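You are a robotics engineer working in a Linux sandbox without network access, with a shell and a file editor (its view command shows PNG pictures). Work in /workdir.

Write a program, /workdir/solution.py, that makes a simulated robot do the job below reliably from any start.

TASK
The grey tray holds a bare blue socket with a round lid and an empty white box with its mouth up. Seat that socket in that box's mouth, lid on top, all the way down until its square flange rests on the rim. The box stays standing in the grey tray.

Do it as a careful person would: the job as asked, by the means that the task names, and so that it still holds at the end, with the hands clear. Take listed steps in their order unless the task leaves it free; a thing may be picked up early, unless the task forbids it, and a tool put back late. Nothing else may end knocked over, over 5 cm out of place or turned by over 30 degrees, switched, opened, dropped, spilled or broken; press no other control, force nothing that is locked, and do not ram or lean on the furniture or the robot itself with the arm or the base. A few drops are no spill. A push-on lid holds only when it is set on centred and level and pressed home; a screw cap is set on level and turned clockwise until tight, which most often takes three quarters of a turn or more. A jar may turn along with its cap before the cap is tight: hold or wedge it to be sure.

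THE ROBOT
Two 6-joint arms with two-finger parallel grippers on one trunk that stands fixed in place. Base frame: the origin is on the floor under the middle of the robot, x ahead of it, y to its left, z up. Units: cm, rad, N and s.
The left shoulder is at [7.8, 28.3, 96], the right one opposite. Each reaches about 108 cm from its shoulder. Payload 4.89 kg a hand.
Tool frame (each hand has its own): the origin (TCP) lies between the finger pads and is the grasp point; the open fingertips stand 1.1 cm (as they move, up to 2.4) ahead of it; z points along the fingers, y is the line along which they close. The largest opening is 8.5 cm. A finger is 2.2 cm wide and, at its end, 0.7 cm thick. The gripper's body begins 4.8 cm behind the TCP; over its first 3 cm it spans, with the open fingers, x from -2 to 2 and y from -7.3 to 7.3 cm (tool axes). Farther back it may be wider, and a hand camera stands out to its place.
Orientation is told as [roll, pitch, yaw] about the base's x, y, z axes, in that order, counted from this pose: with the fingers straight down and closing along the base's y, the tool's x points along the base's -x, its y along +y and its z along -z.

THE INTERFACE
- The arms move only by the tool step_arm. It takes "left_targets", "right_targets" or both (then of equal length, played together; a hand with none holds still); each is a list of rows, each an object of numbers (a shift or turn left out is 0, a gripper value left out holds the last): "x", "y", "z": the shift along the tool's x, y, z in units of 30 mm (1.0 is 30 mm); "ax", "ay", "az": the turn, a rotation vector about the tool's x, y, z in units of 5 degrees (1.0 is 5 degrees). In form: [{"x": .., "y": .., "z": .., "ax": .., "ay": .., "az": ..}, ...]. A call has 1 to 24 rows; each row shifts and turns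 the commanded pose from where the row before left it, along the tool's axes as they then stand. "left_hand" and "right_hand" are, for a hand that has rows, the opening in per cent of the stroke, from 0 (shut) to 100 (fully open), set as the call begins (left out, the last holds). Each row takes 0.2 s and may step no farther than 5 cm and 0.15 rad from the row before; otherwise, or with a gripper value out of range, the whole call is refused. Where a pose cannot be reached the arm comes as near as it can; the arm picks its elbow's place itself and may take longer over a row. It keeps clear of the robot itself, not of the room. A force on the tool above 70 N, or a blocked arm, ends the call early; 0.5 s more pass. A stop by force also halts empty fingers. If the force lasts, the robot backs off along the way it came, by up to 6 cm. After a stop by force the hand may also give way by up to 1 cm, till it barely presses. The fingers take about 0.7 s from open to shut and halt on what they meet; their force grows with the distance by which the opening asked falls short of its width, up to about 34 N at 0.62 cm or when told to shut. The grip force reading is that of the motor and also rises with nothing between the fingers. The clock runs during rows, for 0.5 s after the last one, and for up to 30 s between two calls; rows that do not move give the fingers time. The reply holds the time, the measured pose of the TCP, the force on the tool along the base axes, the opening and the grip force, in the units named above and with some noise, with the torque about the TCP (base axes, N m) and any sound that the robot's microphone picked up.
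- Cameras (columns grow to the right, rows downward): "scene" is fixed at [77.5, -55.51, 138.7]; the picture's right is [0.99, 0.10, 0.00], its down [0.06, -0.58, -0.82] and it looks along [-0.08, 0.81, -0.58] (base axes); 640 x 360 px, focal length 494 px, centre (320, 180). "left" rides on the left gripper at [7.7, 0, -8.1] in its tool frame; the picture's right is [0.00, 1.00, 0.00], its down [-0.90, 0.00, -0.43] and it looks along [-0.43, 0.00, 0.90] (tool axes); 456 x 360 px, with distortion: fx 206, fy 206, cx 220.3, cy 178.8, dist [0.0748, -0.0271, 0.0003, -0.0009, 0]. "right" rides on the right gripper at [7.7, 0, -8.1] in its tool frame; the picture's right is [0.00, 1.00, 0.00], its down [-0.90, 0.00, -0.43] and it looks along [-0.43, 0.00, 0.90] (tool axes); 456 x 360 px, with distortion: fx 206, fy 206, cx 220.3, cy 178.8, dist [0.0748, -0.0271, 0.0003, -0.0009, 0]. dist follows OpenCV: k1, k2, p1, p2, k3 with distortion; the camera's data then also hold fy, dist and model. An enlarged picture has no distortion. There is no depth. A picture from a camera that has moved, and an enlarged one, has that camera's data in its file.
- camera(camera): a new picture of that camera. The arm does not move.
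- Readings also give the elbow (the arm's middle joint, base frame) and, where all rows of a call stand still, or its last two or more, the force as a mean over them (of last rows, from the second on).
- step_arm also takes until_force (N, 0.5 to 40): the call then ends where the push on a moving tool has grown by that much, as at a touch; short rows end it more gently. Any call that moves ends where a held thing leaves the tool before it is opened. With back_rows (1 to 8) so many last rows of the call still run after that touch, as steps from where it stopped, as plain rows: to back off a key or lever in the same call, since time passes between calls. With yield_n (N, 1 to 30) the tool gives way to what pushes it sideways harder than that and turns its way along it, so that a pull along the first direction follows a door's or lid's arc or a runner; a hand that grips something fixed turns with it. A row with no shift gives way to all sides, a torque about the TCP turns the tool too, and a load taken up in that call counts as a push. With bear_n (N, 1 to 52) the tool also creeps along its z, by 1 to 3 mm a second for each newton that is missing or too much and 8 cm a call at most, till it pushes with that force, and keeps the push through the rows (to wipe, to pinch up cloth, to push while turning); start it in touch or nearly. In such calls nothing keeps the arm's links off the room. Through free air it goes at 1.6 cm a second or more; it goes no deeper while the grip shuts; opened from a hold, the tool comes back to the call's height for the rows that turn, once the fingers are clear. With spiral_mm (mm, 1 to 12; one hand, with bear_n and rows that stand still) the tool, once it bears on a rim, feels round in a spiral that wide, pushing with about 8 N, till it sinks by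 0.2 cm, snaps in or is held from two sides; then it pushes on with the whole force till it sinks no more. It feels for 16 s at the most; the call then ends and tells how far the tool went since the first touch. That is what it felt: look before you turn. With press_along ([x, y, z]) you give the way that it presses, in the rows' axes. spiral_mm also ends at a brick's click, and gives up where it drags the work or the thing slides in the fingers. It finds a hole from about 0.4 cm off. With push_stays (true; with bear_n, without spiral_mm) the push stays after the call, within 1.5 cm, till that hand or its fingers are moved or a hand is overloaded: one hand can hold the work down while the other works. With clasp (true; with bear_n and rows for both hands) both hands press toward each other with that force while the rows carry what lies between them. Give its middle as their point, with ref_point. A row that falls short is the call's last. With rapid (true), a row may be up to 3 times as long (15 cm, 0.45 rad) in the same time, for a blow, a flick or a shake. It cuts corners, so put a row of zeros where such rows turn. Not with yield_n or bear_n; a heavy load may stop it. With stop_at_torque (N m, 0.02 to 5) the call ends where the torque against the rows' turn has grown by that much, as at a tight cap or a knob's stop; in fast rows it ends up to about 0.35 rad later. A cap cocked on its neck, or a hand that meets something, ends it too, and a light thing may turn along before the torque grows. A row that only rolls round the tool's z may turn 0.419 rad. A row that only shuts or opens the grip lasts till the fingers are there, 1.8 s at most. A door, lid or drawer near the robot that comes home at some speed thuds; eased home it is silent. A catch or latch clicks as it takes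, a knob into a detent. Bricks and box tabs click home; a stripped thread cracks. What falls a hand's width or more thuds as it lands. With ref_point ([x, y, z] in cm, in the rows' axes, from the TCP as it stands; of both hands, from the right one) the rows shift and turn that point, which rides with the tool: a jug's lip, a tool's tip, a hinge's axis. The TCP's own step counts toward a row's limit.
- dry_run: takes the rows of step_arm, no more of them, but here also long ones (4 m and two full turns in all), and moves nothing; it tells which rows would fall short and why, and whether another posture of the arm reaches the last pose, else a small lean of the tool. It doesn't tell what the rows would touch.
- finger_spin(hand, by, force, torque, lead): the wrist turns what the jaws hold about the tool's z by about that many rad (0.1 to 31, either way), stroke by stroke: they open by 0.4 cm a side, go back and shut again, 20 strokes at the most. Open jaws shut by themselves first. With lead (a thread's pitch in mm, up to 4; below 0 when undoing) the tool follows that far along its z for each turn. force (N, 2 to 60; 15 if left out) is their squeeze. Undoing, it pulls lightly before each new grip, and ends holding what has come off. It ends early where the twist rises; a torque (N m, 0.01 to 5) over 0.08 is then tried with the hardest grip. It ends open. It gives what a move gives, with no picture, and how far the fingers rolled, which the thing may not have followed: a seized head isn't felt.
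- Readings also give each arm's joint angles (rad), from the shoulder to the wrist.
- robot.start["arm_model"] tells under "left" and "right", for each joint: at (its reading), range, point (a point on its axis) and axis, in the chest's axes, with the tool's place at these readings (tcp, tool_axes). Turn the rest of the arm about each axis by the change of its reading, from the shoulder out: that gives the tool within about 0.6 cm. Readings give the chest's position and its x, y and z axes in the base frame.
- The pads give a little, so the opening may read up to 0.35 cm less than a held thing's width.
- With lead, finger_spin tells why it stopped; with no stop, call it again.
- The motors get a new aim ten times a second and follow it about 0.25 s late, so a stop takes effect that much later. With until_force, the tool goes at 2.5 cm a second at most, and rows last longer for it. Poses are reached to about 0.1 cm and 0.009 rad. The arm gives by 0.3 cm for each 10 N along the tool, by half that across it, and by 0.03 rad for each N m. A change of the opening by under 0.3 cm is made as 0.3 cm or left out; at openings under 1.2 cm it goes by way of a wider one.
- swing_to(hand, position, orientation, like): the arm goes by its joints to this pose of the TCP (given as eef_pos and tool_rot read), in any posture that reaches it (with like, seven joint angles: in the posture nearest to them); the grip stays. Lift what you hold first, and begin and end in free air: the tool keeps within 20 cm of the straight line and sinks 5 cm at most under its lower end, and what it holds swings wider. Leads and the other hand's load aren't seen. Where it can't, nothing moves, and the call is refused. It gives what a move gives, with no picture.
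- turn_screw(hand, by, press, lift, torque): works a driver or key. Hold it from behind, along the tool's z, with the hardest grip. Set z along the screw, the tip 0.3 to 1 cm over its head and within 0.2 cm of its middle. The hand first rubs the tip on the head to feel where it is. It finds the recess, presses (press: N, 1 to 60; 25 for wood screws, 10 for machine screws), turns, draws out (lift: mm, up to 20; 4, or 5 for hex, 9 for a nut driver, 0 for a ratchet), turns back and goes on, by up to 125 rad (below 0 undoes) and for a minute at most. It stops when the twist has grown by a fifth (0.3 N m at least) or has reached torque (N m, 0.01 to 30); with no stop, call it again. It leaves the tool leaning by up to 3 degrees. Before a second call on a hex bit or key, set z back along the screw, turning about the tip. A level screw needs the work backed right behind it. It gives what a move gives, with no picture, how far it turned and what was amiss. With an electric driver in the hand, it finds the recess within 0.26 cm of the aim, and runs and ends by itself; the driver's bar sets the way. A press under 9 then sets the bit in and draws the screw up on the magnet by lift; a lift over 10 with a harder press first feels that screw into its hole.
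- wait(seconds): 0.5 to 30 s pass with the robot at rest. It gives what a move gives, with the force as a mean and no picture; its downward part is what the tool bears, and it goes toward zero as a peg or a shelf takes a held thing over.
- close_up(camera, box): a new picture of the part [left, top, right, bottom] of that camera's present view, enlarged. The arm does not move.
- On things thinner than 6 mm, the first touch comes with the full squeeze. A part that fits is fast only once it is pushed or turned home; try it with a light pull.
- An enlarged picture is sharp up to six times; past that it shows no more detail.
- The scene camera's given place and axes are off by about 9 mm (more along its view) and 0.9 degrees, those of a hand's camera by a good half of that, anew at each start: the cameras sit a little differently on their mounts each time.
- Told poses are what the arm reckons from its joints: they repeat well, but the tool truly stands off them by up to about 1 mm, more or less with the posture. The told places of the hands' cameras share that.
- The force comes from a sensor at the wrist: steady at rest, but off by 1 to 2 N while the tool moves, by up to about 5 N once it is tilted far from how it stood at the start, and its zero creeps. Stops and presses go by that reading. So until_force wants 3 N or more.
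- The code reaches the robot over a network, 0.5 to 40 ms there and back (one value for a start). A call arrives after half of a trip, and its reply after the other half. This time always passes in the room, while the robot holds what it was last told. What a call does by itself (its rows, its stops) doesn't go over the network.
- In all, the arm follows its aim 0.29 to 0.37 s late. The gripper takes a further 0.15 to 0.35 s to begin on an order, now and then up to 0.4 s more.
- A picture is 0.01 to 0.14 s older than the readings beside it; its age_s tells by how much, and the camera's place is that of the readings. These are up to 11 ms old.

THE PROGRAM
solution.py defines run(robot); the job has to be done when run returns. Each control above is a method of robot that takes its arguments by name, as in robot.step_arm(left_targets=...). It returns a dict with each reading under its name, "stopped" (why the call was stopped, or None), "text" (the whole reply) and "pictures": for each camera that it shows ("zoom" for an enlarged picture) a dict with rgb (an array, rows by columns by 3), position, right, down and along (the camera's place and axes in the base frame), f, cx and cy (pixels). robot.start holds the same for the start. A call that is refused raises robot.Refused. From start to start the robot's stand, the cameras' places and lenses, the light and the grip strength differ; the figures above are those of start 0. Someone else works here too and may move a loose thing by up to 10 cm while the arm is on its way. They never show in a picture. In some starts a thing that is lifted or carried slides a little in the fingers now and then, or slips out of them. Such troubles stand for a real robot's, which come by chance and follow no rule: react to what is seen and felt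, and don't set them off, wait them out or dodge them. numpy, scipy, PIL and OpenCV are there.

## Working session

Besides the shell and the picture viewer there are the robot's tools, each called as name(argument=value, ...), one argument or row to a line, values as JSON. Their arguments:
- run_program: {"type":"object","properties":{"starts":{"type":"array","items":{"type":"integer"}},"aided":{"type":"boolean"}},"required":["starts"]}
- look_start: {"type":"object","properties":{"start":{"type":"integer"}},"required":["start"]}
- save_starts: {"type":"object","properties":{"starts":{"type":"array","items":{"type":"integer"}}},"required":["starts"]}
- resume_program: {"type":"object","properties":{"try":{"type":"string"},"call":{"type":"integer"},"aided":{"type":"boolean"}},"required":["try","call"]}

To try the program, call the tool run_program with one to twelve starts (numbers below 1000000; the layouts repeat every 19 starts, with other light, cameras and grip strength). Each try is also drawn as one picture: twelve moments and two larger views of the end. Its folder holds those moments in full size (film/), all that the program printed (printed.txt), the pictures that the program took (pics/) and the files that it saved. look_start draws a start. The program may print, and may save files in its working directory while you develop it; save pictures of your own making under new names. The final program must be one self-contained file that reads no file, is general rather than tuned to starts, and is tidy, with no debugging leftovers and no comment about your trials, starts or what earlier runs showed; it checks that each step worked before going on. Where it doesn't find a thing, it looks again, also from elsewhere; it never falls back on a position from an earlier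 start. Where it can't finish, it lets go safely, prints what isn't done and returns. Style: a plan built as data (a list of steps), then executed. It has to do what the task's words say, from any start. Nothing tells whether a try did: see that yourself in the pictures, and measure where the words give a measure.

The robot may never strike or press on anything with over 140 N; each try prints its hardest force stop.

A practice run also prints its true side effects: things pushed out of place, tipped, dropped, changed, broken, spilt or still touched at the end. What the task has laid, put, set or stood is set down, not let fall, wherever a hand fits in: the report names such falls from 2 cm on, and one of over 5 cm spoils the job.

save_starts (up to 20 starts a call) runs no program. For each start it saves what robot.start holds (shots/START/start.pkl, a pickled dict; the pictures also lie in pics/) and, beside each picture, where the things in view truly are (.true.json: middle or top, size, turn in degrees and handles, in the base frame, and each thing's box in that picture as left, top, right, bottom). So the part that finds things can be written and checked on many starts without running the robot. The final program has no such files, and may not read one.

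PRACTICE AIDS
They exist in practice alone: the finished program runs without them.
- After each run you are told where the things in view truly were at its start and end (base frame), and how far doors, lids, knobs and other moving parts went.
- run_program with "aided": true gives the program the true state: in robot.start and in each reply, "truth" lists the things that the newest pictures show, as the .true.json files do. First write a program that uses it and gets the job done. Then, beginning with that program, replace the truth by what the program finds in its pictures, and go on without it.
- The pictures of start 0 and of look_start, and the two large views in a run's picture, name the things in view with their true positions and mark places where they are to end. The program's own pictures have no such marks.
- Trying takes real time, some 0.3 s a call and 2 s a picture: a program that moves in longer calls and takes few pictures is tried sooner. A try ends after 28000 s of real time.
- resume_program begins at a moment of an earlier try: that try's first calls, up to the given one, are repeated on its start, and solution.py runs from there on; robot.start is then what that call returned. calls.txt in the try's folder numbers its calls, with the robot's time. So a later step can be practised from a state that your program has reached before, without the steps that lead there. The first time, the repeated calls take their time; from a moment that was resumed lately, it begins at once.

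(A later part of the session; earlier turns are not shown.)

View /workdir/work/m.png

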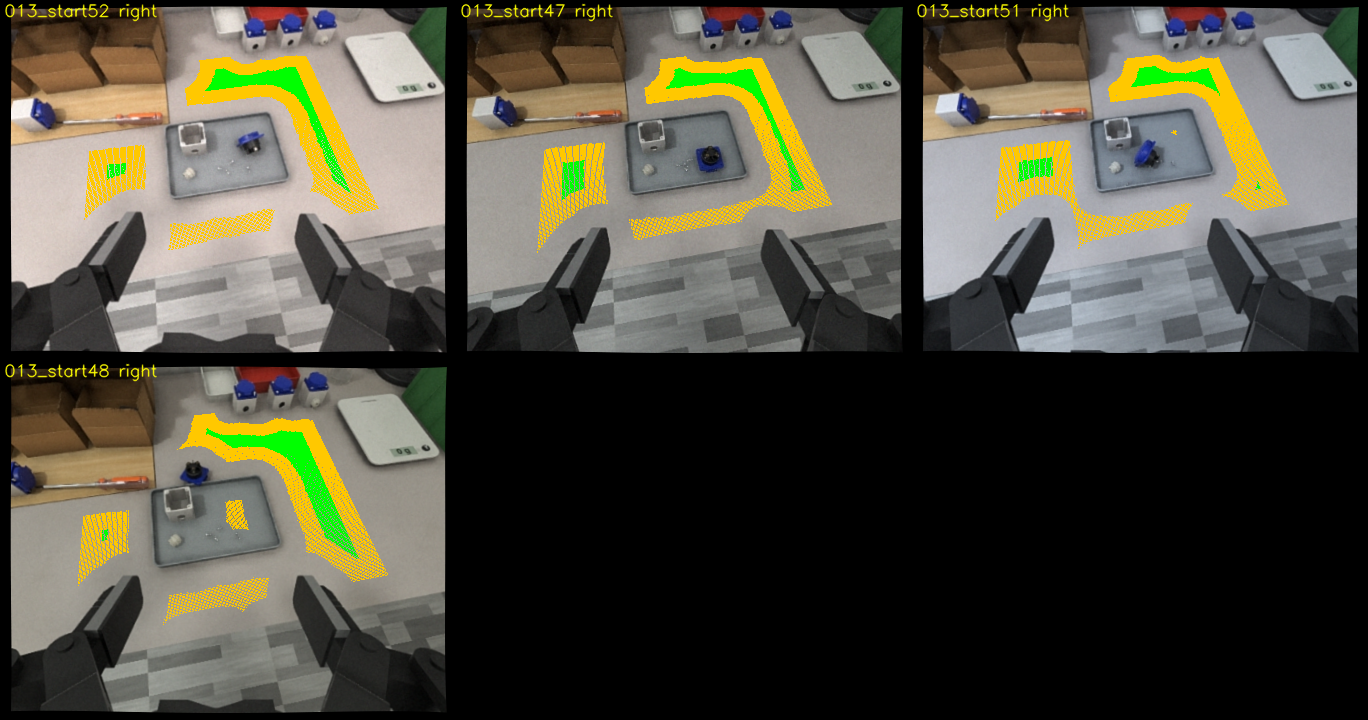

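```bash
cd /workdir; cat build.sh dev.sh; wc -l src/*; cat src/a_geometry.py src/b_models.py
```

```text
cd /workdir; cat src/[a-z]_*.py > ${1:-work/sol.py}
cd /workdir; sh build.sh; cat work/sol.py $1 work/debug.py > solution.py
  137 src/a_geometry.py
   95 src/b_models.py
  128 src/c_vision.py
  133 src/d_socket.py
   54 src/e_box.py
  165 src/f_arm.py
  150 src/g_grips.py
  342 src/h_job.py
 1204 total
"""Seat the bare blue socket in the mouth of the white box that stands in the grey tray.

The scene camera tells about where the tray is. A hand's camera, calibrated on its own fingers,
then measures the socket and the box by fitting their outlines. The hand takes the socket by the
sides of its lid and lowers it by feel. A socket that has fallen over is stood up first.

Lengths are in cm, angles in rad and forces in N. A pose is a 4 x 4 matrix in the base frame.
"""
from collections import namedtuple
from contextlib import suppress
from functools import lru_cache
from itertools import cycle, product

import cv2
import numpy as np
from numpy import radians as deg
from numpy.linalg import inv, norm
from scipy.ndimage import map_coordinates
from scipy.spatial import ConvexHull
from scipy.spatial.transform import Rotation


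class Setback(Exception):
    """A step did not work out."""


# ---------------------------------------------------------------------------- poses

LEFT, UP = np.eye(3)[1:]
FINGERS_DOWN = np.diag([-1.0, 1.0, -1.0])


def turn(vector):
    return Rotation.from_rotvec(vector).as_matrix()


def frame(axes=np.eye(3), origin=(0, 0, 0)):
    pose = np.eye(4)
    pose[:3, :3], pose[:3, 3] = axes, origin
    return pose


def place(pose, points):
    return np.asarray(points) @ pose[:3, :3].T + pose[:3, 3]


def shifted(pose, shift):
    return frame(pose[:3, :3], pose[:3, 3] + shift)


def nudged(pose, step):
    """The pose moved by step[:3] and turned about its own origin by step[3:]."""
    return frame(turn(step[3:]) @ pose[:3, :3], pose[:3, 3] + step[:3])


def difference(start, end):
    """The step that nudges one pose into another."""
    swing = Rotation.from_matrix(end[:3, :3] @ start[:3, :3].T).as_rotvec()
    return np.r_[end[:3, 3] - start[:3, 3], swing]


def close(first, second, distance, angle):
    step = difference(first, second)
    return norm(step[:3]) < distance and norm(step[3:]) < angle


def between(start, end, stride, angle=0.1):
    """Evenly spaced poses on the straight way from start (left out) to end."""
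    step = difference(start, end)
    count = int(max(norm(step[:3]) / stride, norm(step[3:]) / angle)) + 1
    return [nudged(start, step * (k + 1) / count) for k in range(count)]


def level_distance(first, second):
    return norm((np.asarray(first) - second)[..., :2], axis=-1)


# ---------------------------------------------------------------------------- shapes


def along_edges(starts, ends, spacing=0.12):
    """Evenly spaced points on line segments, with the direction of the line at each."""
    lengths = norm(ends - starts, axis=1)
    total = np.cumsum(lengths)
    at = np.arange(spacing / 2, total[-1], spacing)
    index = np.searchsorted(total, at)
    directions = (ends - starts)[index] / lengths[index, None]
    return ends[index] - directions * (total[index] - at)[:, None], directions


def along_loop(corners):
    return along_edges(corners, np.roll(corners, -1, 0))


def joined(outlines):
    return tuple(np.concatenate(column) for column in zip(*outlines))


class Solid:
    """A convex piece, given by its corners."""

    def __init__(self, *corners):
        self.corners = np.concatenate(corners)
        hull = ConvexHull(self.corners)
        self.planes = np.unique(hull.equations.round(6), axis=0)
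        starts, ends = hull.simplices.ravel(), np.roll(hull.simplices, 1, 1).ravel()
        self.skin = np.r_[self.corners, along_edges(self.corners[starts], self.corners[ends], 0.4)[0]]

    def distance(self, points):
        """How far the nearest of the points lies outside, at the least; below zero if inside."""
        return (points @ self.planes[:, :3].T + self.planes[:, 3]).max(1).min()

    def entry(self, eye, points):
        """Where the rays from the eye (0) through the points (1) enter; infinite for a miss."""
        slope = (points - eye) @ self.planes[:, :3].T
        at = -(self.planes[:, :3] @ eye + self.planes[:, 3]) / np.where(slope == 0, 1e-9, slope)
        enters = np.where(slope < 0, at, 0).max(1)
        leaves = np.where(slope >= 0, at, np.inf).min(1)
        return np.where(enters < leaves, enters, np.inf)


def block(xs, ys, zs):
    return np.array(list(product(xs, ys, zs)), float)


def ring(radius, z, centre=(0, 0), count=32):
    angles = np.arange(count) * 2 * np.pi / count
    return np.c_[np.c_[np.cos(angles), np.sin(angles)] * radius + centre, np.full(count, z)]


def rounded_square(half, radius, z):
    corner = ring(radius, z, (half - radius, half - radius), 20)[:6]
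    return np.concatenate([corner @ quarter.T for quarter in QUARTER_TURNS])


QUARTER_TURNS = [turn(k * np.pi / 2 * UP) for k in range(4)]

# The socket's frame lies in the middle of the flange's underside, z to the lid, x to the hinge.
HALF_SIDE = 2.5
FLANGE_THICKNESS = 0.3
LID_RADIUS = 2.2
BODY_RADIUS = 1.75
BODY_DEPTH = 2.4
HOLES = list(product((-1.9, 1.9), repeat=2))
HOLE_RADIUS = 0.2
FLANGE = Solid(*(rounded_square(HALF_SIDE, 0.5, z) for z in (0, FLANGE_THICKNESS)))
LID = Solid(ring(LID_RADIUS, 0.2), ring(LID_RADIUS, 1.22), ring(1.9, 1.4))
HINGE = Solid(block((2.0, 2.6), (-1.13, 1.13), [0.3]), block((2.0, 2.66), (-1.13, 1.13), [1.12]),
              block((2.1, 2.55), (-0.65, 0.65), [1.4]))
TAB = Solid(block((-2.67, -2.0), (-0.78, 0.78), (0.93, 1.08)))
BODY = Solid(ring(BODY_RADIUS, 0), ring(BODY_RADIUS, -1.45), ring(1.55, -BODY_DEPTH))
BLUE_PARTS = (FLANGE, LID, HINGE, TAB)
SOCKET_CORNERS = np.concatenate([part.corners for part in (*BLUE_PARTS, BODY)])

# The ways in which the socket rests on level ground: upright, on an edge of its flange, on its lid.
UPRIGHT = [np.eye(3)]
ON_EDGE = [turn(deg(67) * LEFT) @ quarter for quarter in QUARTER_TURNS]
NEARLY_ON_EDGE = [turn(deg(82) * LEFT) @ quarter for quarter in QUARTER_TURNS]
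ON_LID = [turn(np.pi * LEFT)]
PROPPED = [turn(deg(tilt) * LEFT) @ turn(deg(45) * k * UP)
           for tilt in (20, 45, 90, 120, 150) for k in range(8)]

# The box's frame lies in the middle of its rim, z up.
BOX_HEIGHT = 4.2
BOX_WALL = 0.22
BOX = Solid(*(rounded_square(HALF_SIDE, 0.42, z) for z in (0, -BOX_HEIGHT)))


def rim_outline():
    """The edges of the box's rim: outside, inside between the corner posts, and screw holes."""
    inner = block([HALF_SIDE - BOX_WALL], (1.3, -1.3), [0])
    sides = np.array([inner @ quarter.T for quarter in QUARTER_TURNS])
    return joined([along_loop(BOX.corners[BOX.corners[:, 2] == 0]),
                   along_edges(sides[:, 0], sides[:, 1])]
                  + [along_loop(ring(0.12, 0, hole)[::-1]) for hole in HOLES])


# The gripper, in the tool's frame.
STROKE = 8.5
PAD_HALF_WIDTH = 1.1
WRIST_PARTS = [Solid(block((3, 9.2), (-2.3, 2.3), (-8, -11.3))),
               Solid(block((-5, 0), (-1.6, 1.6), (-8, -11.6))),
               Solid(ring(3.8, -9.7, count=12), ring(3.8, -18, count=12))]


def fingertip(width):
    """How far the fingertips stand ahead of the TCP at this opening."""
    return np.sqrt(5.75 ** 2 - (width / 2 - 0.55) ** 2) - 3.3


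@lru_cache(maxsize=None)
def gripper_parts(width):
    """The palm and both fingers, each with its pad, its rib and its links."""
    half, tip = width / 2, fingertip(width)
    pad = [block((-PAD_HALF_WIDTH, PAD_HALF_WIDTH), (half, half + 0.7), (tip - 3.75, tip))]
    rib = [block((-0.7, 0.7), (half + 0.7, half + 1.15), [tip - 0.6]),
           block((-0.7, 0.7), (half + 0.7, half + 1.35), (tip - 1.05, tip - 3.75))]
    links = [block((-2, 2), (half + 0.1, half + 1.5), [tip - 3.2]),
             block((-2, 2), (half, half + 3.1), (tip - 4.3, tip - 5)),
             block((-2, 2), (1.0, 4.5), [-7.8])]
    palm = Solid(block((-1, 1), (-1.6, 1.6), [-4.8]), block((-3, 3), (-3.8, 3.8), [-9.7]))
    return [palm] + [Solid(np.concatenate(part) * [1, side, 1])
                     for part in (pad, rib, links) for side in (1, -1)]


@lru_cache(maxsize=None)
def hand_corners(width):
    corners = np.concatenate([part.corners for part in gripper_parts(width) + WRIST_PARTS])
    return corners[ConvexHull(corners).vertices]


def hand_gap(tool, width, solid, pose):
    """The room between the hand and a solid that stands at a pose."""
    relative = inv(pose) @ tool
    return min(min(solid.distance(place(relative, part.skin)),
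                   part.distance(place(inv(relative), solid.skin)))
               for part in gripper_parts(width) + WRIST_PARTS)


def finger_outline():
    """Edges of the fully open fingers as their own camera sees them."""
    edges = np.array([[(0.6, 4.25, 1.1), (-0.6, 4.25, 1.1)],
                      [(-1.1, 4.26, 0.4), (-1.1, 4.26, -2.3)],
                      [(-1.1, 4.3, -2.61), (-1.1, 4.45, -2.61)],
                      [(0.97, 4.85, 0.97), (0.97, 4.5, 0.97)],
                      [(1.1, 4.42, -2.5), (1.1, 4.42, 0.4)],
                      [(1.1, 4.94, -0.4), (1.1, 4.94, -2.5)],
                      [(0.7, 5.61, -1.9), (0.7, 5.61, -1.1)]])
    edges = np.concatenate([edges, edges[:, ::-1] * [1, -1, 1]])
    return along_edges(edges[:, 0], edges[:, 1], 0.06)
```

```bash
cd /workdir; cat src/c_vision.py src/d_socket.py
```

```text
# ---------------------------------------------------------------------------- pictures


class View:
    """A picture without distortion, with the pose of its camera (x right, y down, z along).

    The screens are solids, each with its pose, that are known to stand in the way.
    """

    def __init__(self, picture, mount=np.eye(4), screens=()):
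        self.screens = list(screens)
        axes = np.array([picture["right"], picture["down"], picture["along"]]).T
        self.pose = frame(Rotation.from_matrix(axes).as_matrix(), picture["position"]) @ mount
        self.eye = self.pose[:3, 3]
        self.focal = np.array([picture["f"], picture.get("fy", picture["f"])])
        self.centre = np.array([picture["cx"], picture["cy"]]) - 0.5
        self.matrix = np.r_[np.c_[np.diag(self.focal), self.centre], [UP]]
        self.distortion = np.array(picture.get("dist", np.zeros(5)), float)
        self.rgb = np.asarray(picture["rgb"], np.float32)
        if self.distortion.any():
            self.rgb = cv2.undistort(self.rgb, self.matrix, self.distortion)
        self.size = np.array(self.rgb.shape[1::-1])
        red, green, blue = cv2.split(cv2.GaussianBlur(self.rgb, (0, 0), 0.8))
        self.grey = (red + green + blue) / 3
        self.blue = blue - (red + green) / 2
        self.is_blue = blue - np.maximum(red, green) > 0.14 * (blue + 40)
        self.cool = (blue - red) / (blue + red + 10)

    def depth(self, points):
        return (np.asarray(points) - self.eye) @ self.pose[:3, 2]

    def project(self, points):
        local = (np.asarray(points) - self.eye) @ self.pose[:3, :3]
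        return self.focal * local[..., :2] / np.maximum(local[..., 2:], 0.1) + self.centre

    def point(self, pixel, depth):
        return place(self.pose, np.r_[(pixel - self.centre) / self.focal, 1] * depth)

    def shows(self, pixels, margin=3):
        return ((pixels > margin) & (pixels < self.size - 1 - margin)).all(-1)

    def unscreened(self, points):
        free = np.ones(len(points), bool)
        for solid, pose in self.screens:
            free &= solid.entry(place(inv(pose), self.eye), place(inv(pose), points)) > 1
        return free

    def paint(self, canvas, solid, pose, value):
        """Fill the solid's shape on a canvas, which may be smaller than the picture."""
        pixels = (self.project(place(pose, solid.corners)) + 0.5) * len(canvas) / self.size[1] - 0.5
        cv2.fillConvexPoly(canvas, cv2.convexHull(np.int32(pixels * 16)), value, shift=4)


def sample(image, pixels):
    return map_coordinates(image, [pixels[..., 1], pixels[..., 0]], order=1, mode="nearest")


def edge_normals(view, pose, points, directions):
    """Where an outline lies in the picture, and its normals from the bright side to the dark."""
    pixels = view.project(place(pose, points))
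    ahead = view.project(place(pose, points + 0.01 * directions)) - pixels
    return pixels, ahead[:, ::-1] * [-1, 1] / (norm(ahead, axis=1)[:, None] + 1e-9)


def find_edges(image, pixels, normals, reach):
    """The steepest fall of the image along each normal: its offset, and whether there is one."""
    offsets = np.arange(-reach - 1.5, reach + 1.6, 0.5)
    rays = pixels[:, None] + offsets[:, None] * normals[:, None]
    sideways = (normals[:, ::-1] * [-1, 1])[:, None]
    profile = sum(sample(image, rays + k * sideways) for k in (-1, 0, 1)) / 3
    fall = profile[:, :-2] - profile[:, 2:]
    best = fall[:, 1:-1].argmax(1) + 1
    before, peak, after = (fall[np.arange(len(fall)), best + k] for k in (-1, 0, 1))
    between = 0.25 * (before - after) / np.minimum(before - 2 * peak + after, -1e-9)
    found = (peak >= np.maximum(before, after)) & (peak > 2)
    return np.where(found, offsets[best + 1] + between, 0), found


def fit_outline(view, image, outline, pose, prior, stiffness, reaches):
    """Move a pose till its outline lies on the image's edges, looking for them ever nearer.

    outline(view, pose) gives points and directions. The pose is drawn to the prior with the
    stiffness, in pixels for each cm and rad. Returns it with the share of edges that were met.
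    """
    spring = np.diag(np.square(stiffness))
    for reach in reaches:
        points, directions = outline(view, pose)
        pixels, normals = edge_normals(view, pose, points, directions)
        visible = view.shows(pixels) & view.unscreened(place(pose, points))
        offsets, found = find_edges(image, pixels, normals, reach)
        moved = np.array([view.project(place(nudged(pose, probe), points))
                          for probe in 1e-4 * np.eye(6)])
        slopes = ((moved - pixels) * normals).sum(2).T[found & visible] / 1e-4
        errors = offsets[found & visible]
        step = np.zeros(6)
        for _ in range(6):
            weighted = slopes.T / (1 + ((errors - slopes @ step) / (0.3 * reach)) ** 2)
            step = np.linalg.solve(weighted @ slopes + spring,
                                   weighted @ errors + spring @ difference(pose, prior))
        pose = nudged(pose, step)
    met = np.count_nonzero(np.abs(errors - slopes @ step) < 1.5)
    return pose, met / max(visible.sum(), 0.4 * len(points), 1)


def slide_to_edges(view, image, outline, pose, shifts):
    """Of these shifts of the pose, the one that lays the outline best on the picture's edges."""
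    smooth = cv2.GaussianBlur(image, (0, 0), 2)
    points, directions = (column[::3] for column in outline(view, pose))
    normals = edge_normals(view, pose, points, directions)[1]
    pixels = view.project(place(pose, points) + shifts[:, None])
    fall = sample(smooth, pixels - normals) - sample(smooth, pixels + normals)
    return shifted(pose, shifts[(np.tanh(fall / 6) * view.shows(pixels)).sum(1).argmax()])


def grid(extent, spacing):
    steps = np.arange(-extent, extent + spacing / 2, spacing)
    return block(steps, steps, steps)


def camera_mount(view, tool):
    """How a hand's camera truly sits, from its own open fingers; None if they are not found."""
    edges = finger_outline()
    sight = (view, -view.grey, lambda *_: edges)
    seen = tool
    for extent, spacing in ((1.8, 0.15), (0.15, 0.05)):
        seen = slide_to_edges(*sight, seen, grid(extent, spacing))
    seen, share = fit_outline(*sight, seen, tool, [1] * 3 + [100] * 3, (5, 4, 3, 2, 2))
    return inv(view.pose) @ tool @ inv(seen) @ view.pose if share > 0.8 else None


# ---------------------------------------------------------------------------- the socket


def socket_outline(view, pose):
    """Where the blue parts end, as seen from this camera."""
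    eye = place(inv(pose), view.eye)
    pieces = []
    for part in BLUE_PARTS:
        pixels = np.float32(view.project(place(pose, part.corners)))
        hull = cv2.convexHull(pixels, clockwise=True, returnPoints=False).ravel()
        pieces.append((part, *along_loop(part.corners[hull])))
    for hole, z in product(HOLES, (0, FLANGE_THICKNESS)):
        points, directions = along_loop(ring(HOLE_RADIUS, z, hole)[::-1 if eye[2] > 0 else 1])
        other_end = eye + (points - eye) * (FLANGE_THICKNESS - z - eye[2]) / (z - eye[2])
        through = norm(other_end[:, :2] - hole, axis=1) < HOLE_RADIUS
        pieces.append((FLANGE, points[through], directions[through]))
    outlines = []
    for part, points, directions in pieces:
        bare = BODY.entry(eye, points) > 1
        for other in BLUE_PARTS:
            if other is not part:
                bare &= np.isinf(other.entry(eye, points))
        outlines.append((points[bare], directions[bare]))
    return joined(outlines)


class Patch:
    """The blue that a close view shows, at half size, to compare with the socket in a pose."""

    def __init__(self, view):
        self.view = view
        blue = cv2.resize(np.uint8(view.is_blue), None, fx=0.5, fy=0.5, interpolation=cv2.INTER_AREA)
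        self.free = np.ones_like(blue)
        for solid, pose in view.screens:
            view.paint(self.free, solid, pose, 0)
        self.blue = blue & self.free

    def drawn(self, pose):
        canvas = np.zeros_like(self.blue)
        for part in BLUE_PARTS:
            self.view.paint(canvas, part, pose, 1)
        if place(inv(pose), self.view.eye)[2] < 0:
            self.view.paint(canvas, BODY, pose, 0)
        return canvas & self.free

    def overlap(self, pose):
        drawn = self.drawn(pose)
        return np.count_nonzero(drawn & self.blue) / max(1, np.count_nonzero(drawn | self.blue))

    def centred(self, pose):
        """The pose moved so that the socket would show with the patch's size and middle."""
        seen, drawn = cv2.moments(self.blue), cv2.moments(self.drawn(pose))
        if min(seen["m00"], drawn["m00"]) == 0:
            return pose
        slide = np.array([seen[m] / seen["m00"] - drawn[m] / drawn["m00"] for m in ("m10", "m01")])
        depth = self.view.depth(pose[:3, 3]) * np.sqrt(drawn["m00"] / seen["m00"])
        return frame(pose[:3, :3], self.view.point(self.view.project(pose[:3, 3]) + 2 * slide, depth))

    def fit(self, guess):
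        """The socket's pose near a guess, and how well it explains the view, from 0 to 1."""
        pose, share = fit_outline(self.view, self.view.blue, socket_outline, guess, guess,
                                  [1] * 3 + [5] * 3, (12, 8, 5, 3, 2, 2))
        return pose, (share + self.overlap(pose)) / 2

    def search(self, where, attitudes, tries=8):
        """The best fit of those that start near a point from the likeliest attitudes."""
        guesses = [self.centred(self.centred(frame(axes, where))) for axes in attitudes]
        guesses.sort(key=self.overlap, reverse=True)
        return max(map(self.fit, guesses[:tries]), key=lambda fit: fit[1])


CERTAIN = 0.88
PLAUSIBLE = 0.72
IN_TRAY = 0.38


def at_any_yaw(leans):
    return [turn(yaw * UP) @ lean for lean in leans for yaw in deg(range(0, 360, 15))]


def best_fit(fits):
    """The first certain pose among fits made one by one, else the best plausible, else None."""
    best, score = None, PLAUSIBLE
    for pose, quality in fits:
        if quality > score:
            best, score = pose, quality
        if score > CERTAIN:
            break
    return best


def fits_anywhere(view, where):
    """Fits of a socket that lies somehow near a point, from the likeliest ways of resting on."""
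    patch = Patch(view)
    for leans in (UPRIGHT, ON_EDGE + ON_LID, PROPPED):
        yield patch.search(where, at_any_yaw(leans))


def fits_near(view, guess):
    """Fits of the socket where it is expected, and where it may have slid to from there."""
    patch = Patch(view)
    yield patch.fit(guess)
    yield patch.search(guess[:3, 3], [turn(slip) @ guess[:3, :3] for slip in grid(0.4, 0.2)])


def blue_spots(view, height=None):
    """Where blue things are: at this height if it is known, else as far off as a socket would be."""
    mask = cv2.morphologyEx(np.uint8(view.is_blue), cv2.MORPH_CLOSE, np.ones((3, 3), np.uint8))
    _, _, stats, middles = cv2.connectedComponentsWithStats(mask)
    spots = []
    for area, middle in zip(stats[1:, cv2.CC_STAT_AREA], middles[1:]):
        ray = view.point(middle, 1) - view.eye
        if area > 100 and ray[2] < -0.1:
            face = 24.5 * -ray[2] + 4.5 * norm(ray[:2])
            by_size = view.focal[0] * np.sqrt(face / area)
            spots.append(view.eye + ray * (by_size if height is None else (height - view.eye[2]) / ray[2]))
    return spots


def tray_share(view, foot):
    """How much of the ground round a thing's foot has the tray's grey, cooler than the table."""
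    def ground(radii):
        points = np.concatenate([ring(radius, 0) for radius in radii]) + foot
        pixels = view.project(points)
        return sample(cv2.blur(view.cool, (3, 3)), pixels[view.shows(pixels) & view.unscreened(points)])

    near, far = ground((4.5, 5.5, 7)), ground((16, 19, 22))
    if min(len(near), len(far)) == 0:
        return 0
    cooler = near - np.median(far)
    return np.mean((cooler > 0.025) & (cooler < 0.12))
```

```bash
cd /workdir; cat src/e_box.py src/f_arm.py
```

```text
# ---------------------------------------------------------------------------- the box, the ground


def level_grid(middle, extent, scale):
    """Points on the level plane through middle, so many to a cm; columns along x, rows along y."""
    steps = np.arange(-extent * scale, extent * scale + 1) / scale
    return np.dstack([*np.meshgrid(steps, steps), np.zeros((len(steps),) * 2)]) + middle


def rim_pattern(yaw, scale):
    """An empty box from above: a bright rim with its corner posts, darker in and round it."""
    offsets = np.abs(level_grid((0, 0, 0), 3, scale) @ turn(yaw * UP))[..., :2]
    far, near = offsets.max(2), offsets.min(2)
    rim = (far < HALF_SIDE) & ((far > HALF_SIDE - BOX_WALL) | (near > 1.55))
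    return cv2.GaussianBlur(np.float32(rim), (0, 0), 0.1 * scale)


def box_guesses(view, middle, scale=8):
    """Poses of what looks like an empty box with its rim as high as middle, the likeliest first."""
    points = level_grid(middle, 25, scale)
    pixels = view.project(points)
    plan = sample(view.grey, pixels)
    yaws = deg(range(-45, 45, 5))
    scores = np.array([cv2.matchTemplate(plan, rim_pattern(yaw, scale), cv2.TM_CCOEFF_NORMED)
                       for yaw in yaws])
    inside = (slice(3 * scale, -3 * scale),) * 2
    best = scores.max(0) * view.shows(pixels[inside], margin=20)
    peaks = np.nonzero((best > 0.45) & (best == cv2.dilate(best, np.ones((3 * scale,) * 2))))
    return [frame(turn(yaws[scores[(..., *at)].argmax()] * UP), points[inside][at])
            for at in sorted(zip(*peaks), key=lambda at: -best[at])]


def fit_box(view, guess):
    """The pose of the standing box near a guess; None if its rim is not there."""
    edges = rim_outline()
    sight = (view, view.grey, lambda *_: edges)
    guess = slide_to_edges(*sight, guess, grid(0.6, 0.075))
    pose, share = fit_outline(*sight, guess, guess, [1, 1, 1, 1e5, 1e5, 1], (6, 4, 3, 2, 2))
    return pose if share > 0.7 else None


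def bare_ground(view, middle, scale=4):
    """Points of the tray or the table with nothing on or near them, and the room round each."""
    points = level_grid(middle, 32, scale)
    pixels = view.project(points)
    plan = cv2.GaussianBlur(np.log(sample(view.grey, pixels) + 20), (0, 0), 0.7)
    plain = (np.hypot(*np.gradient(plan)) < 0.035) & view.shows(pixels)
    warmth = sample(view.cool, pixels)
    plain &= np.abs(warmth - np.median(warmth[plain])) < 0.09
    plain &= np.abs(plan - np.median(plan[plain])) < 0.7
    room = cv2.distanceTransform(np.pad(np.uint8(plain), 1), cv2.DIST_L2, 5)[1:-1, 1:-1] / scale
    return points[room > 4], room[room > 4]


# ---------------------------------------------------------------------------- an arm

TOUCH_FORCE = 4
ROW_KEYS = ("x", "y", "z", "ax", "ay", "az")
MOST_ROWS = 24


class Arm:
    """One arm with its gripper and its camera."""

    def __init__(self, robot, side):
        self.robot, self.side = robot, side
        self.pose = self.width = self.joints = None
        self.note(robot.start)
        self.is_shut = False
        self.lens = View(robot.start["pictures"][side])
        self.camera = inv(self.pose) @ self.lens.pose
        self.mount = None

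        chest = frame(np.array(robot.start["chest axes"]).T, robot.start["chest position"])
        model = robot.start["arm_model"][side]
        points, tcp = place(chest, model["point"]), place(chest, model["tcp"])
        axes = np.array(model["axis"]) @ chest[:3, :3].T
        wrist = points[5] + axes[5] * ((tcp - points[5]) @ axes[5])
        self.shoulder = points[0]
        self.offset = (wrist - points[0]) @ axes[1]
        self.span = sum(norm(np.cross(points[b] - points[a], axes[1])) for a, b in ((1, 3), (3, 4)))
        self.wrist_length, self.hand_length = norm(wrist - points[5]), norm(tcp - wrist)
        self.roll_sign = np.sign(axes[6] @ (tcp - wrist))
        self.roll_limit = model["range"][6][1]
        self.parked = frame(FINGERS_DOWN, (52, self.shoulder[1], chest[2, 3] + 12))

    def note(self, reply):
        """Take over the readings of a reply; returns why the call was stopped, if it was."""
        angles = reply[f"{self.side}_tool_rot"]
        self.pose = frame(Rotation.from_euler("xyz", angles).as_matrix() @ FINGERS_DOWN,
                          reply[f"{self.side}_eef_pos"])
        self.width = reply[f"{self.side}_grip_width"]
        self.joints = list(reply[f"{self.side}_joint angles"])
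        return reply["stopped"]

    # What the arm can reach

    def posture(self, tools):
        """For tool poses: the reach to spare, the last joint's angle and the forearm's height."""
        along = tools[..., :3, 2]
        wrist = tools[..., :3, 3] - self.hand_length * along - self.shoulder
        bearing = (np.arctan2(wrist[..., 1], wrist[..., 0])
                   - np.arcsin(np.clip(self.offset / norm(wrist[..., :2], axis=-1), -1, 1)))
        across = np.stack([-np.sin(bearing), np.cos(bearing), 0 * bearing], -1)
        link = np.cross(along, across)
        link /= norm(link, axis=-1, keepdims=True) + 1e-9
        forearm = wrist - self.offset * across - self.wrist_length * link
        roll = np.arctan2((link * tools[..., :3, 1]).sum(-1), -(link * tools[..., :3, 0]).sum(-1))
        return (self.span - norm(forearm, axis=-1), self.roll_sign * roll,
                forearm[..., 2] + self.shoulder[2])

    def strain(self, tools, floor):
        """How near tool poses come to the arm's limits; infinite where they are beyond them."""
        spare, roll, height = self.posture(tools)
        spare_roll = self.roll_limit - np.abs(roll)
        possible = ((spare > 0.4) & (spare_roll > 0.03) & (height > floor + 6.5)
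                    & (tools[..., 2, 2] < -np.cos(deg(63))))
        nearness = np.maximum(0, 3 - spare) + 6 * np.maximum(0, 0.35 - spare_roll)
        return np.where(possible, nearness, np.inf)

    def can_follow(self, tools, floor):
        tools = np.array(tools)
        rolls = self.posture(tools)[1]
        return np.isfinite(self.strain(tools, floor)).all() and (np.abs(np.diff(rolls)) < 1).all()

    # Moving

    def play(self, rows, **options):
        """Run rows of step_arm; returns why they were stopped, if they were."""
        for first in range(0, len(rows), MOST_ROWS):
            options[f"{self.side}_targets"] = rows[first:first + MOST_ROWS]
            stopped = self.note(self.robot.step_arm(**options))
            if stopped:
                return stopped
        return None

    def rows_to(self, goals, stride):
        rows, last = [], self.pose
        for goal in goals:
            for pose in between(last, goal, stride):
                shift, swing = difference(last, pose).reshape(2, 3) @ last[:3, :3]
                rows.append(dict(zip(ROW_KEYS, map(float, np.r_[shift / 3, swing / deg(5)]))))
                last = pose
        return rows

    def check_arrival(self, goal, stopped):
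        if stopped or not close(self.pose, goal, 0.5, deg(3)):
            raise Setback(f"the {self.side} hand's move ended early ({stopped or 'it fell short'})")

    def move(self, *goals, stride=2.0, **options):
        """Go through poses in straight lines and come to rest."""
        self.check_arrival(goals[-1], self.play(self.rows_to(goals, stride) + [{}, {}], **options))

    def touch(self, goal):
        """Creep toward a pose; tells whether something was met on the way."""
        return bool(self.play(self.rows_to([goal], 0.3) + [{}], until_force=TOUCH_FORCE))

    def swing(self, goal):
        """Go by the joints, with an empty hand and through free air."""
        if close(self.pose, goal, 0.5, deg(3)):
            return
        like = self.joints[:6] + [float(self.posture(goal)[1])]
        angles = Rotation.from_matrix(goal[:3, :3] @ FINGERS_DOWN).as_euler("xyz")
        stopped = self.note(self.robot.swing_to(hand=self.side, position=goal[:3, 3].tolist(),
                                                orientation=angles.tolist(), like=like))
        self.rest(0.5)
        self.check_arrival(goal, stopped)

    def rest(self, seconds):
        self.note(self.robot.wait(seconds=seconds))

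    def set_opening(self, width):
        """Open to a width, or shut at 0."""
        self.is_shut = width == 0
        for _ in range(3):
            self.play([{}] * 4, **{f"{self.side}_hand": min(100.0, 100 * float(width) / STROKE)})
            if self.is_shut or abs(self.width - min(width, STROKE)) < 0.3:
                return
        raise Setback(f"the {self.side} fingers did not open as asked")

    # Looking

    def view(self, picture, screens):
        fingers = [(part, self.pose) for part in gripper_parts(round(self.width + 0.05, 1))]
        return View(picture, self.mount, fingers + list(screens))

    def look(self, screens=()):
        return self.view(self.robot.camera(camera=self.side)["pictures"][self.side], screens)

    def enlarge(self, point, radius, mount):
        """An enlarged picture of what is round a point; None if the camera does not face it."""
        local = place(inv(self.pose @ self.camera @ mount), point)
        if local[2] < 3:
            return None
        middle = cv2.projectPoints(local[None], np.zeros(3), np.zeros(3), self.lens.matrix,
                                   self.lens.distortion)[0].ravel()
        if not self.lens.shows(middle):
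            return None
        share = min(1, 2 * self.lens.focal[0] * radius / local[2] / self.lens.size[1])
        half = share * self.lens.size / 2
        middle = np.clip(middle, half, self.lens.size - half)
        part = np.r_[middle - half, middle + half].round().astype(int).tolist()
        return self.robot.close_up(camera=self.side, box=part)["pictures"]["zoom"]

    def look_at(self, point, radius, screens=()):
        picture = self.enlarge(point, radius, self.mount)
        return picture and self.view(picture, screens)

    def ready_camera(self):
        """Open the fingers wide and, the first time, find from them how the camera sits."""
        if self.width < STROKE - 0.1:
            self.set_opening(STROKE)
        if self.mount is None:
            picture = self.enlarge(place(self.pose, (0, 0, -1)), 6.5, np.eye(4))
            self.mount = camera_mount(View(picture), self.pose)
        if self.mount is None:
            raise Setback(f"the {self.side} camera does not make out its own fingers")
```

```bash
cd /workdir; cat src/g_grips.py
```

```text
# ---------------------------------------------------------------------------- grips and ways

Grip = namedtuple("Grip", "tool width cost can_seat")
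Transfer = namedtuple("Transfer", "arm grip opening source target is_seat")

STANDOFF = 3.5
TRAY_DEPTH = 1.2
REGRIP_COST = 12


def grips_round_axis(inward, stop, width, azimuths, cost):
    """Tool poses in the socket's frame that close across its axis, up to the height stop."""
    tip = fingertip(width)
    for azimuth, lean in product(azimuths, range(-72, 73, 8)):
        for closing in np.outer((1, -1), turn(deg(azimuth) * UP) @ LEFT):
            along = turn(deg(lean) * closing) @ inward
            side = np.cross(closing, along)
            slant = np.clip(side @ inward / (along @ inward), -1, 1)
            origin = -0.55 * slant * side - (tip - 0.55) * along
            deepest = PAD_HALF_WIDTH * abs(side @ inward) + tip * (along @ inward)
            origin[2] = stop - deepest * inward[2]
            yield Grip(frame(np.c_[side, closing, along], origin), width, cost(azimuth, lean), stop > 0)


def grips_across_flange(width, cost):
    """Tool poses in the socket's frame that close on two edges of the flange, from any side."""
    for quarter, lean in product(QUARTER_TURNS, range(0, 360, 10)):
        axes = quarter @ turn(deg(lean) * LEFT)
        yield Grip(frame(axes, (0.2 - fingertip(width)) * axes[:, 2]), width, cost, False)


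@lru_cache(maxsize=None)
def all_grips():
    """By the sides of the lid, which is best; else from hinge to tab, by the flange or the body."""
    above_flange = FLANGE_THICKNESS + 0.12
    by_lid = grips_round_axis(-UP, above_flange, 2 * LID_RADIUS, range(-45, 46, 5),
                              lambda azimuth, lean: abs(azimuth) / 15 + abs(abs(lean) - 48) / 12)
    ends = np.r_[HINGE.skin, TAB.skin]
    grips = [grip for grip in by_lid if min(part.distance(place(inv(grip.tool), ends))
                                            for part in gripper_parts(grip.width)) > 0.1]
    grips += grips_round_axis(-UP, above_flange, 5.5, range(60, 121, 10),
                              lambda azimuth, lean: 8 + abs(azimuth - 90) / 15)
    grips += grips_across_flange(2 * HALF_SIDE + 0.15, 2)
    grips += grips_round_axis(UP, -0.15, 2 * BODY_RADIUS, range(0, 180, 15), lambda *_: 3)
    return grips


def backed_off(tool, distance=STANDOFF):
    return shifted(tool, -distance * tool[:3, 2])


def seats(box):
    return [box @ frame(quarter) for quarter in QUARTER_TURNS]


def above_rim(socket, grip, box):
    """The socket's pose moved up or down so that it and the hand just clear the box's rim."""
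    lowest = min(place(socket, SOCKET_CORNERS)[:, 2].min(),
                 place(socket @ grip.tool, hand_corners(grip.width))[:, 2].min())
    return shifted(socket, (box[2, 3] + 0.5 - lowest) * UP)


def carrying_way(source, target, grip, box):
    """Tool poses that lift the socket and bring it over a target."""
    return [above_rim(socket, grip, box) @ grip.tool
            for socket in [source] + between(source, target, 2.0)]


class Planner:
    """Chooses the arm, the grip and the place for the next move of the socket.

    Costs are tables by arm and grip. A grip like one that was tried at the same place costs more.
    """

    def __init__(self, arms, arm_in_use, box, source, tried):
        self.arms, self.box, self.floor, self.source = arms, box, box[2, 3] - BOX_HEIGHT, source
        self.grips = all_grips()
        self.tools = np.array([grip.tool for grip in self.grips])
        self.widths = np.array([grip.width for grip in self.grips])
        self.grip_costs = np.array([[grip.cost + 5 * (arm is not arm_in_use) for grip in self.grips]
                                    for arm in arms])
        self.taking_costs = self.grip_costs + self.strain(source)
        for tool in tried:
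            apart = np.abs(source @ self.tools - tool)
            self.taking_costs += 4 * ((apart[:, :3, 3].max(1) < 1) & (apart[:, :3, :3].max((1, 2)) < 0.2))
        sees_box = self.tools[:, 2, 0] > -0.4
        self.seating_costs = np.where(sees_box & [grip.can_seat for grip in self.grips],
                                      [self.strain(seat) for seat in seats(box)], np.inf)

    def strain(self, socket):
        """The cost of holding the socket in this pose, best with the hand's camera on top."""
        tools = socket @ self.tools
        lowest = np.empty(len(tools))
        for width in set(self.widths):
            corners = np.r_[hand_corners(width), hand_corners(width + 1)]
            alike = self.widths == width
            heights = tools[alike, 2, :3] @ corners.T + tools[alike, 2, 3:]
            lowest[alike] = (heights - TRAY_DEPTH * (corners[:, 2] < 0)).min(1)
        camera_below = np.maximum(0, -tools[:, 2, 0])
        awkward = 4 * camera_below + 8 * np.maximum(0, self.floor + TRAY_DEPTH - lowest)
        return np.where(lowest > self.floor + 0.3,
                        [arm.strain(tools, self.floor) + awkward for arm in self.arms], np.inf)

    def opening(self, tool, grip):
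        """An opening at which the hand can come to this pose and leave it past the box."""
        way = [backed_off(tool, distance) for distance in (0, 1, 2, STANDOFF)]
        for slack, room in ((1.0, 0.3), (0.5, 0.1)):
            if all(hand_gap(pose, grip.width + slack, BOX, self.box) > room for pose in way):
                return grip.width + slack
        return None

    def cheapest(self, targets, costs, is_seat):
        """The cheapest transfer in which the hand clears the box and the arm can follow."""
        swings = np.array([norm(difference(self.source, target)[3:]) for target in targets])
        costs = costs + self.taking_costs + swings[:, None, None]
        opening = lru_cache(maxsize=None)(
            lambda k: self.opening(self.source @ self.tools[k], self.grips[k]))
        for index in np.argsort(costs, axis=None)[:min(3000, np.isfinite(costs).sum())]:
            i, j, k = np.unravel_index(index, costs.shape)
            target, arm, grip = targets[i], self.arms[j], self.grips[k]
            if opening(k) is None:
                continue
            take, leave = self.source @ grip.tool, target @ grip.tool
            way = carrying_way(self.source, target, grip, self.box)
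            if (arm.can_follow([backed_off(take), take, *way, leave, backed_off(leave)], self.floor)
                    and (is_seat or self.opening(leave, grip))):
                return Transfer(arm, grip, opening(k), self.source, target, is_seat)
        return None

    def to_seat(self):
        """The transfer straight into the box, if there is one."""
        return self.cheapest(seats(self.box), self.seating_costs, True)

    def to_rest(self, ground):
        """The transfer to that resting pose on bare ground from which the box is best reached."""
        if len(ground) == 0:
            return None
        from_box = level_distance(ground, self.box[:3, 3])
        spots = [ground[np.argmin(np.maximum(level_distance(ground, arm.shoulder), arm.span)
                                  + 0.3 * from_box)] for arm in self.arms]
        rests = [frame(axes, spot - (SOCKET_CORNERS @ axes[2]).min() * UP)
                 for spot in spots for axes in at_any_yaw(UPRIGHT + ON_EDGE + NEARLY_ON_EDGE)]
        strains = np.array([self.strain(rest) + 4 * (rest[2, 2] < 0.3) for rest in rests])
        onward = self.seating_costs.min(0)
        for _ in range(2):
            to_go = REGRIP_COST + (strains + self.grip_costs + onward).min((1, 2))[:, None, None]
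            onward = np.minimum(onward, (strains + to_go).min(0))
        return self.cheapest(rests, strains + to_go, False)
```

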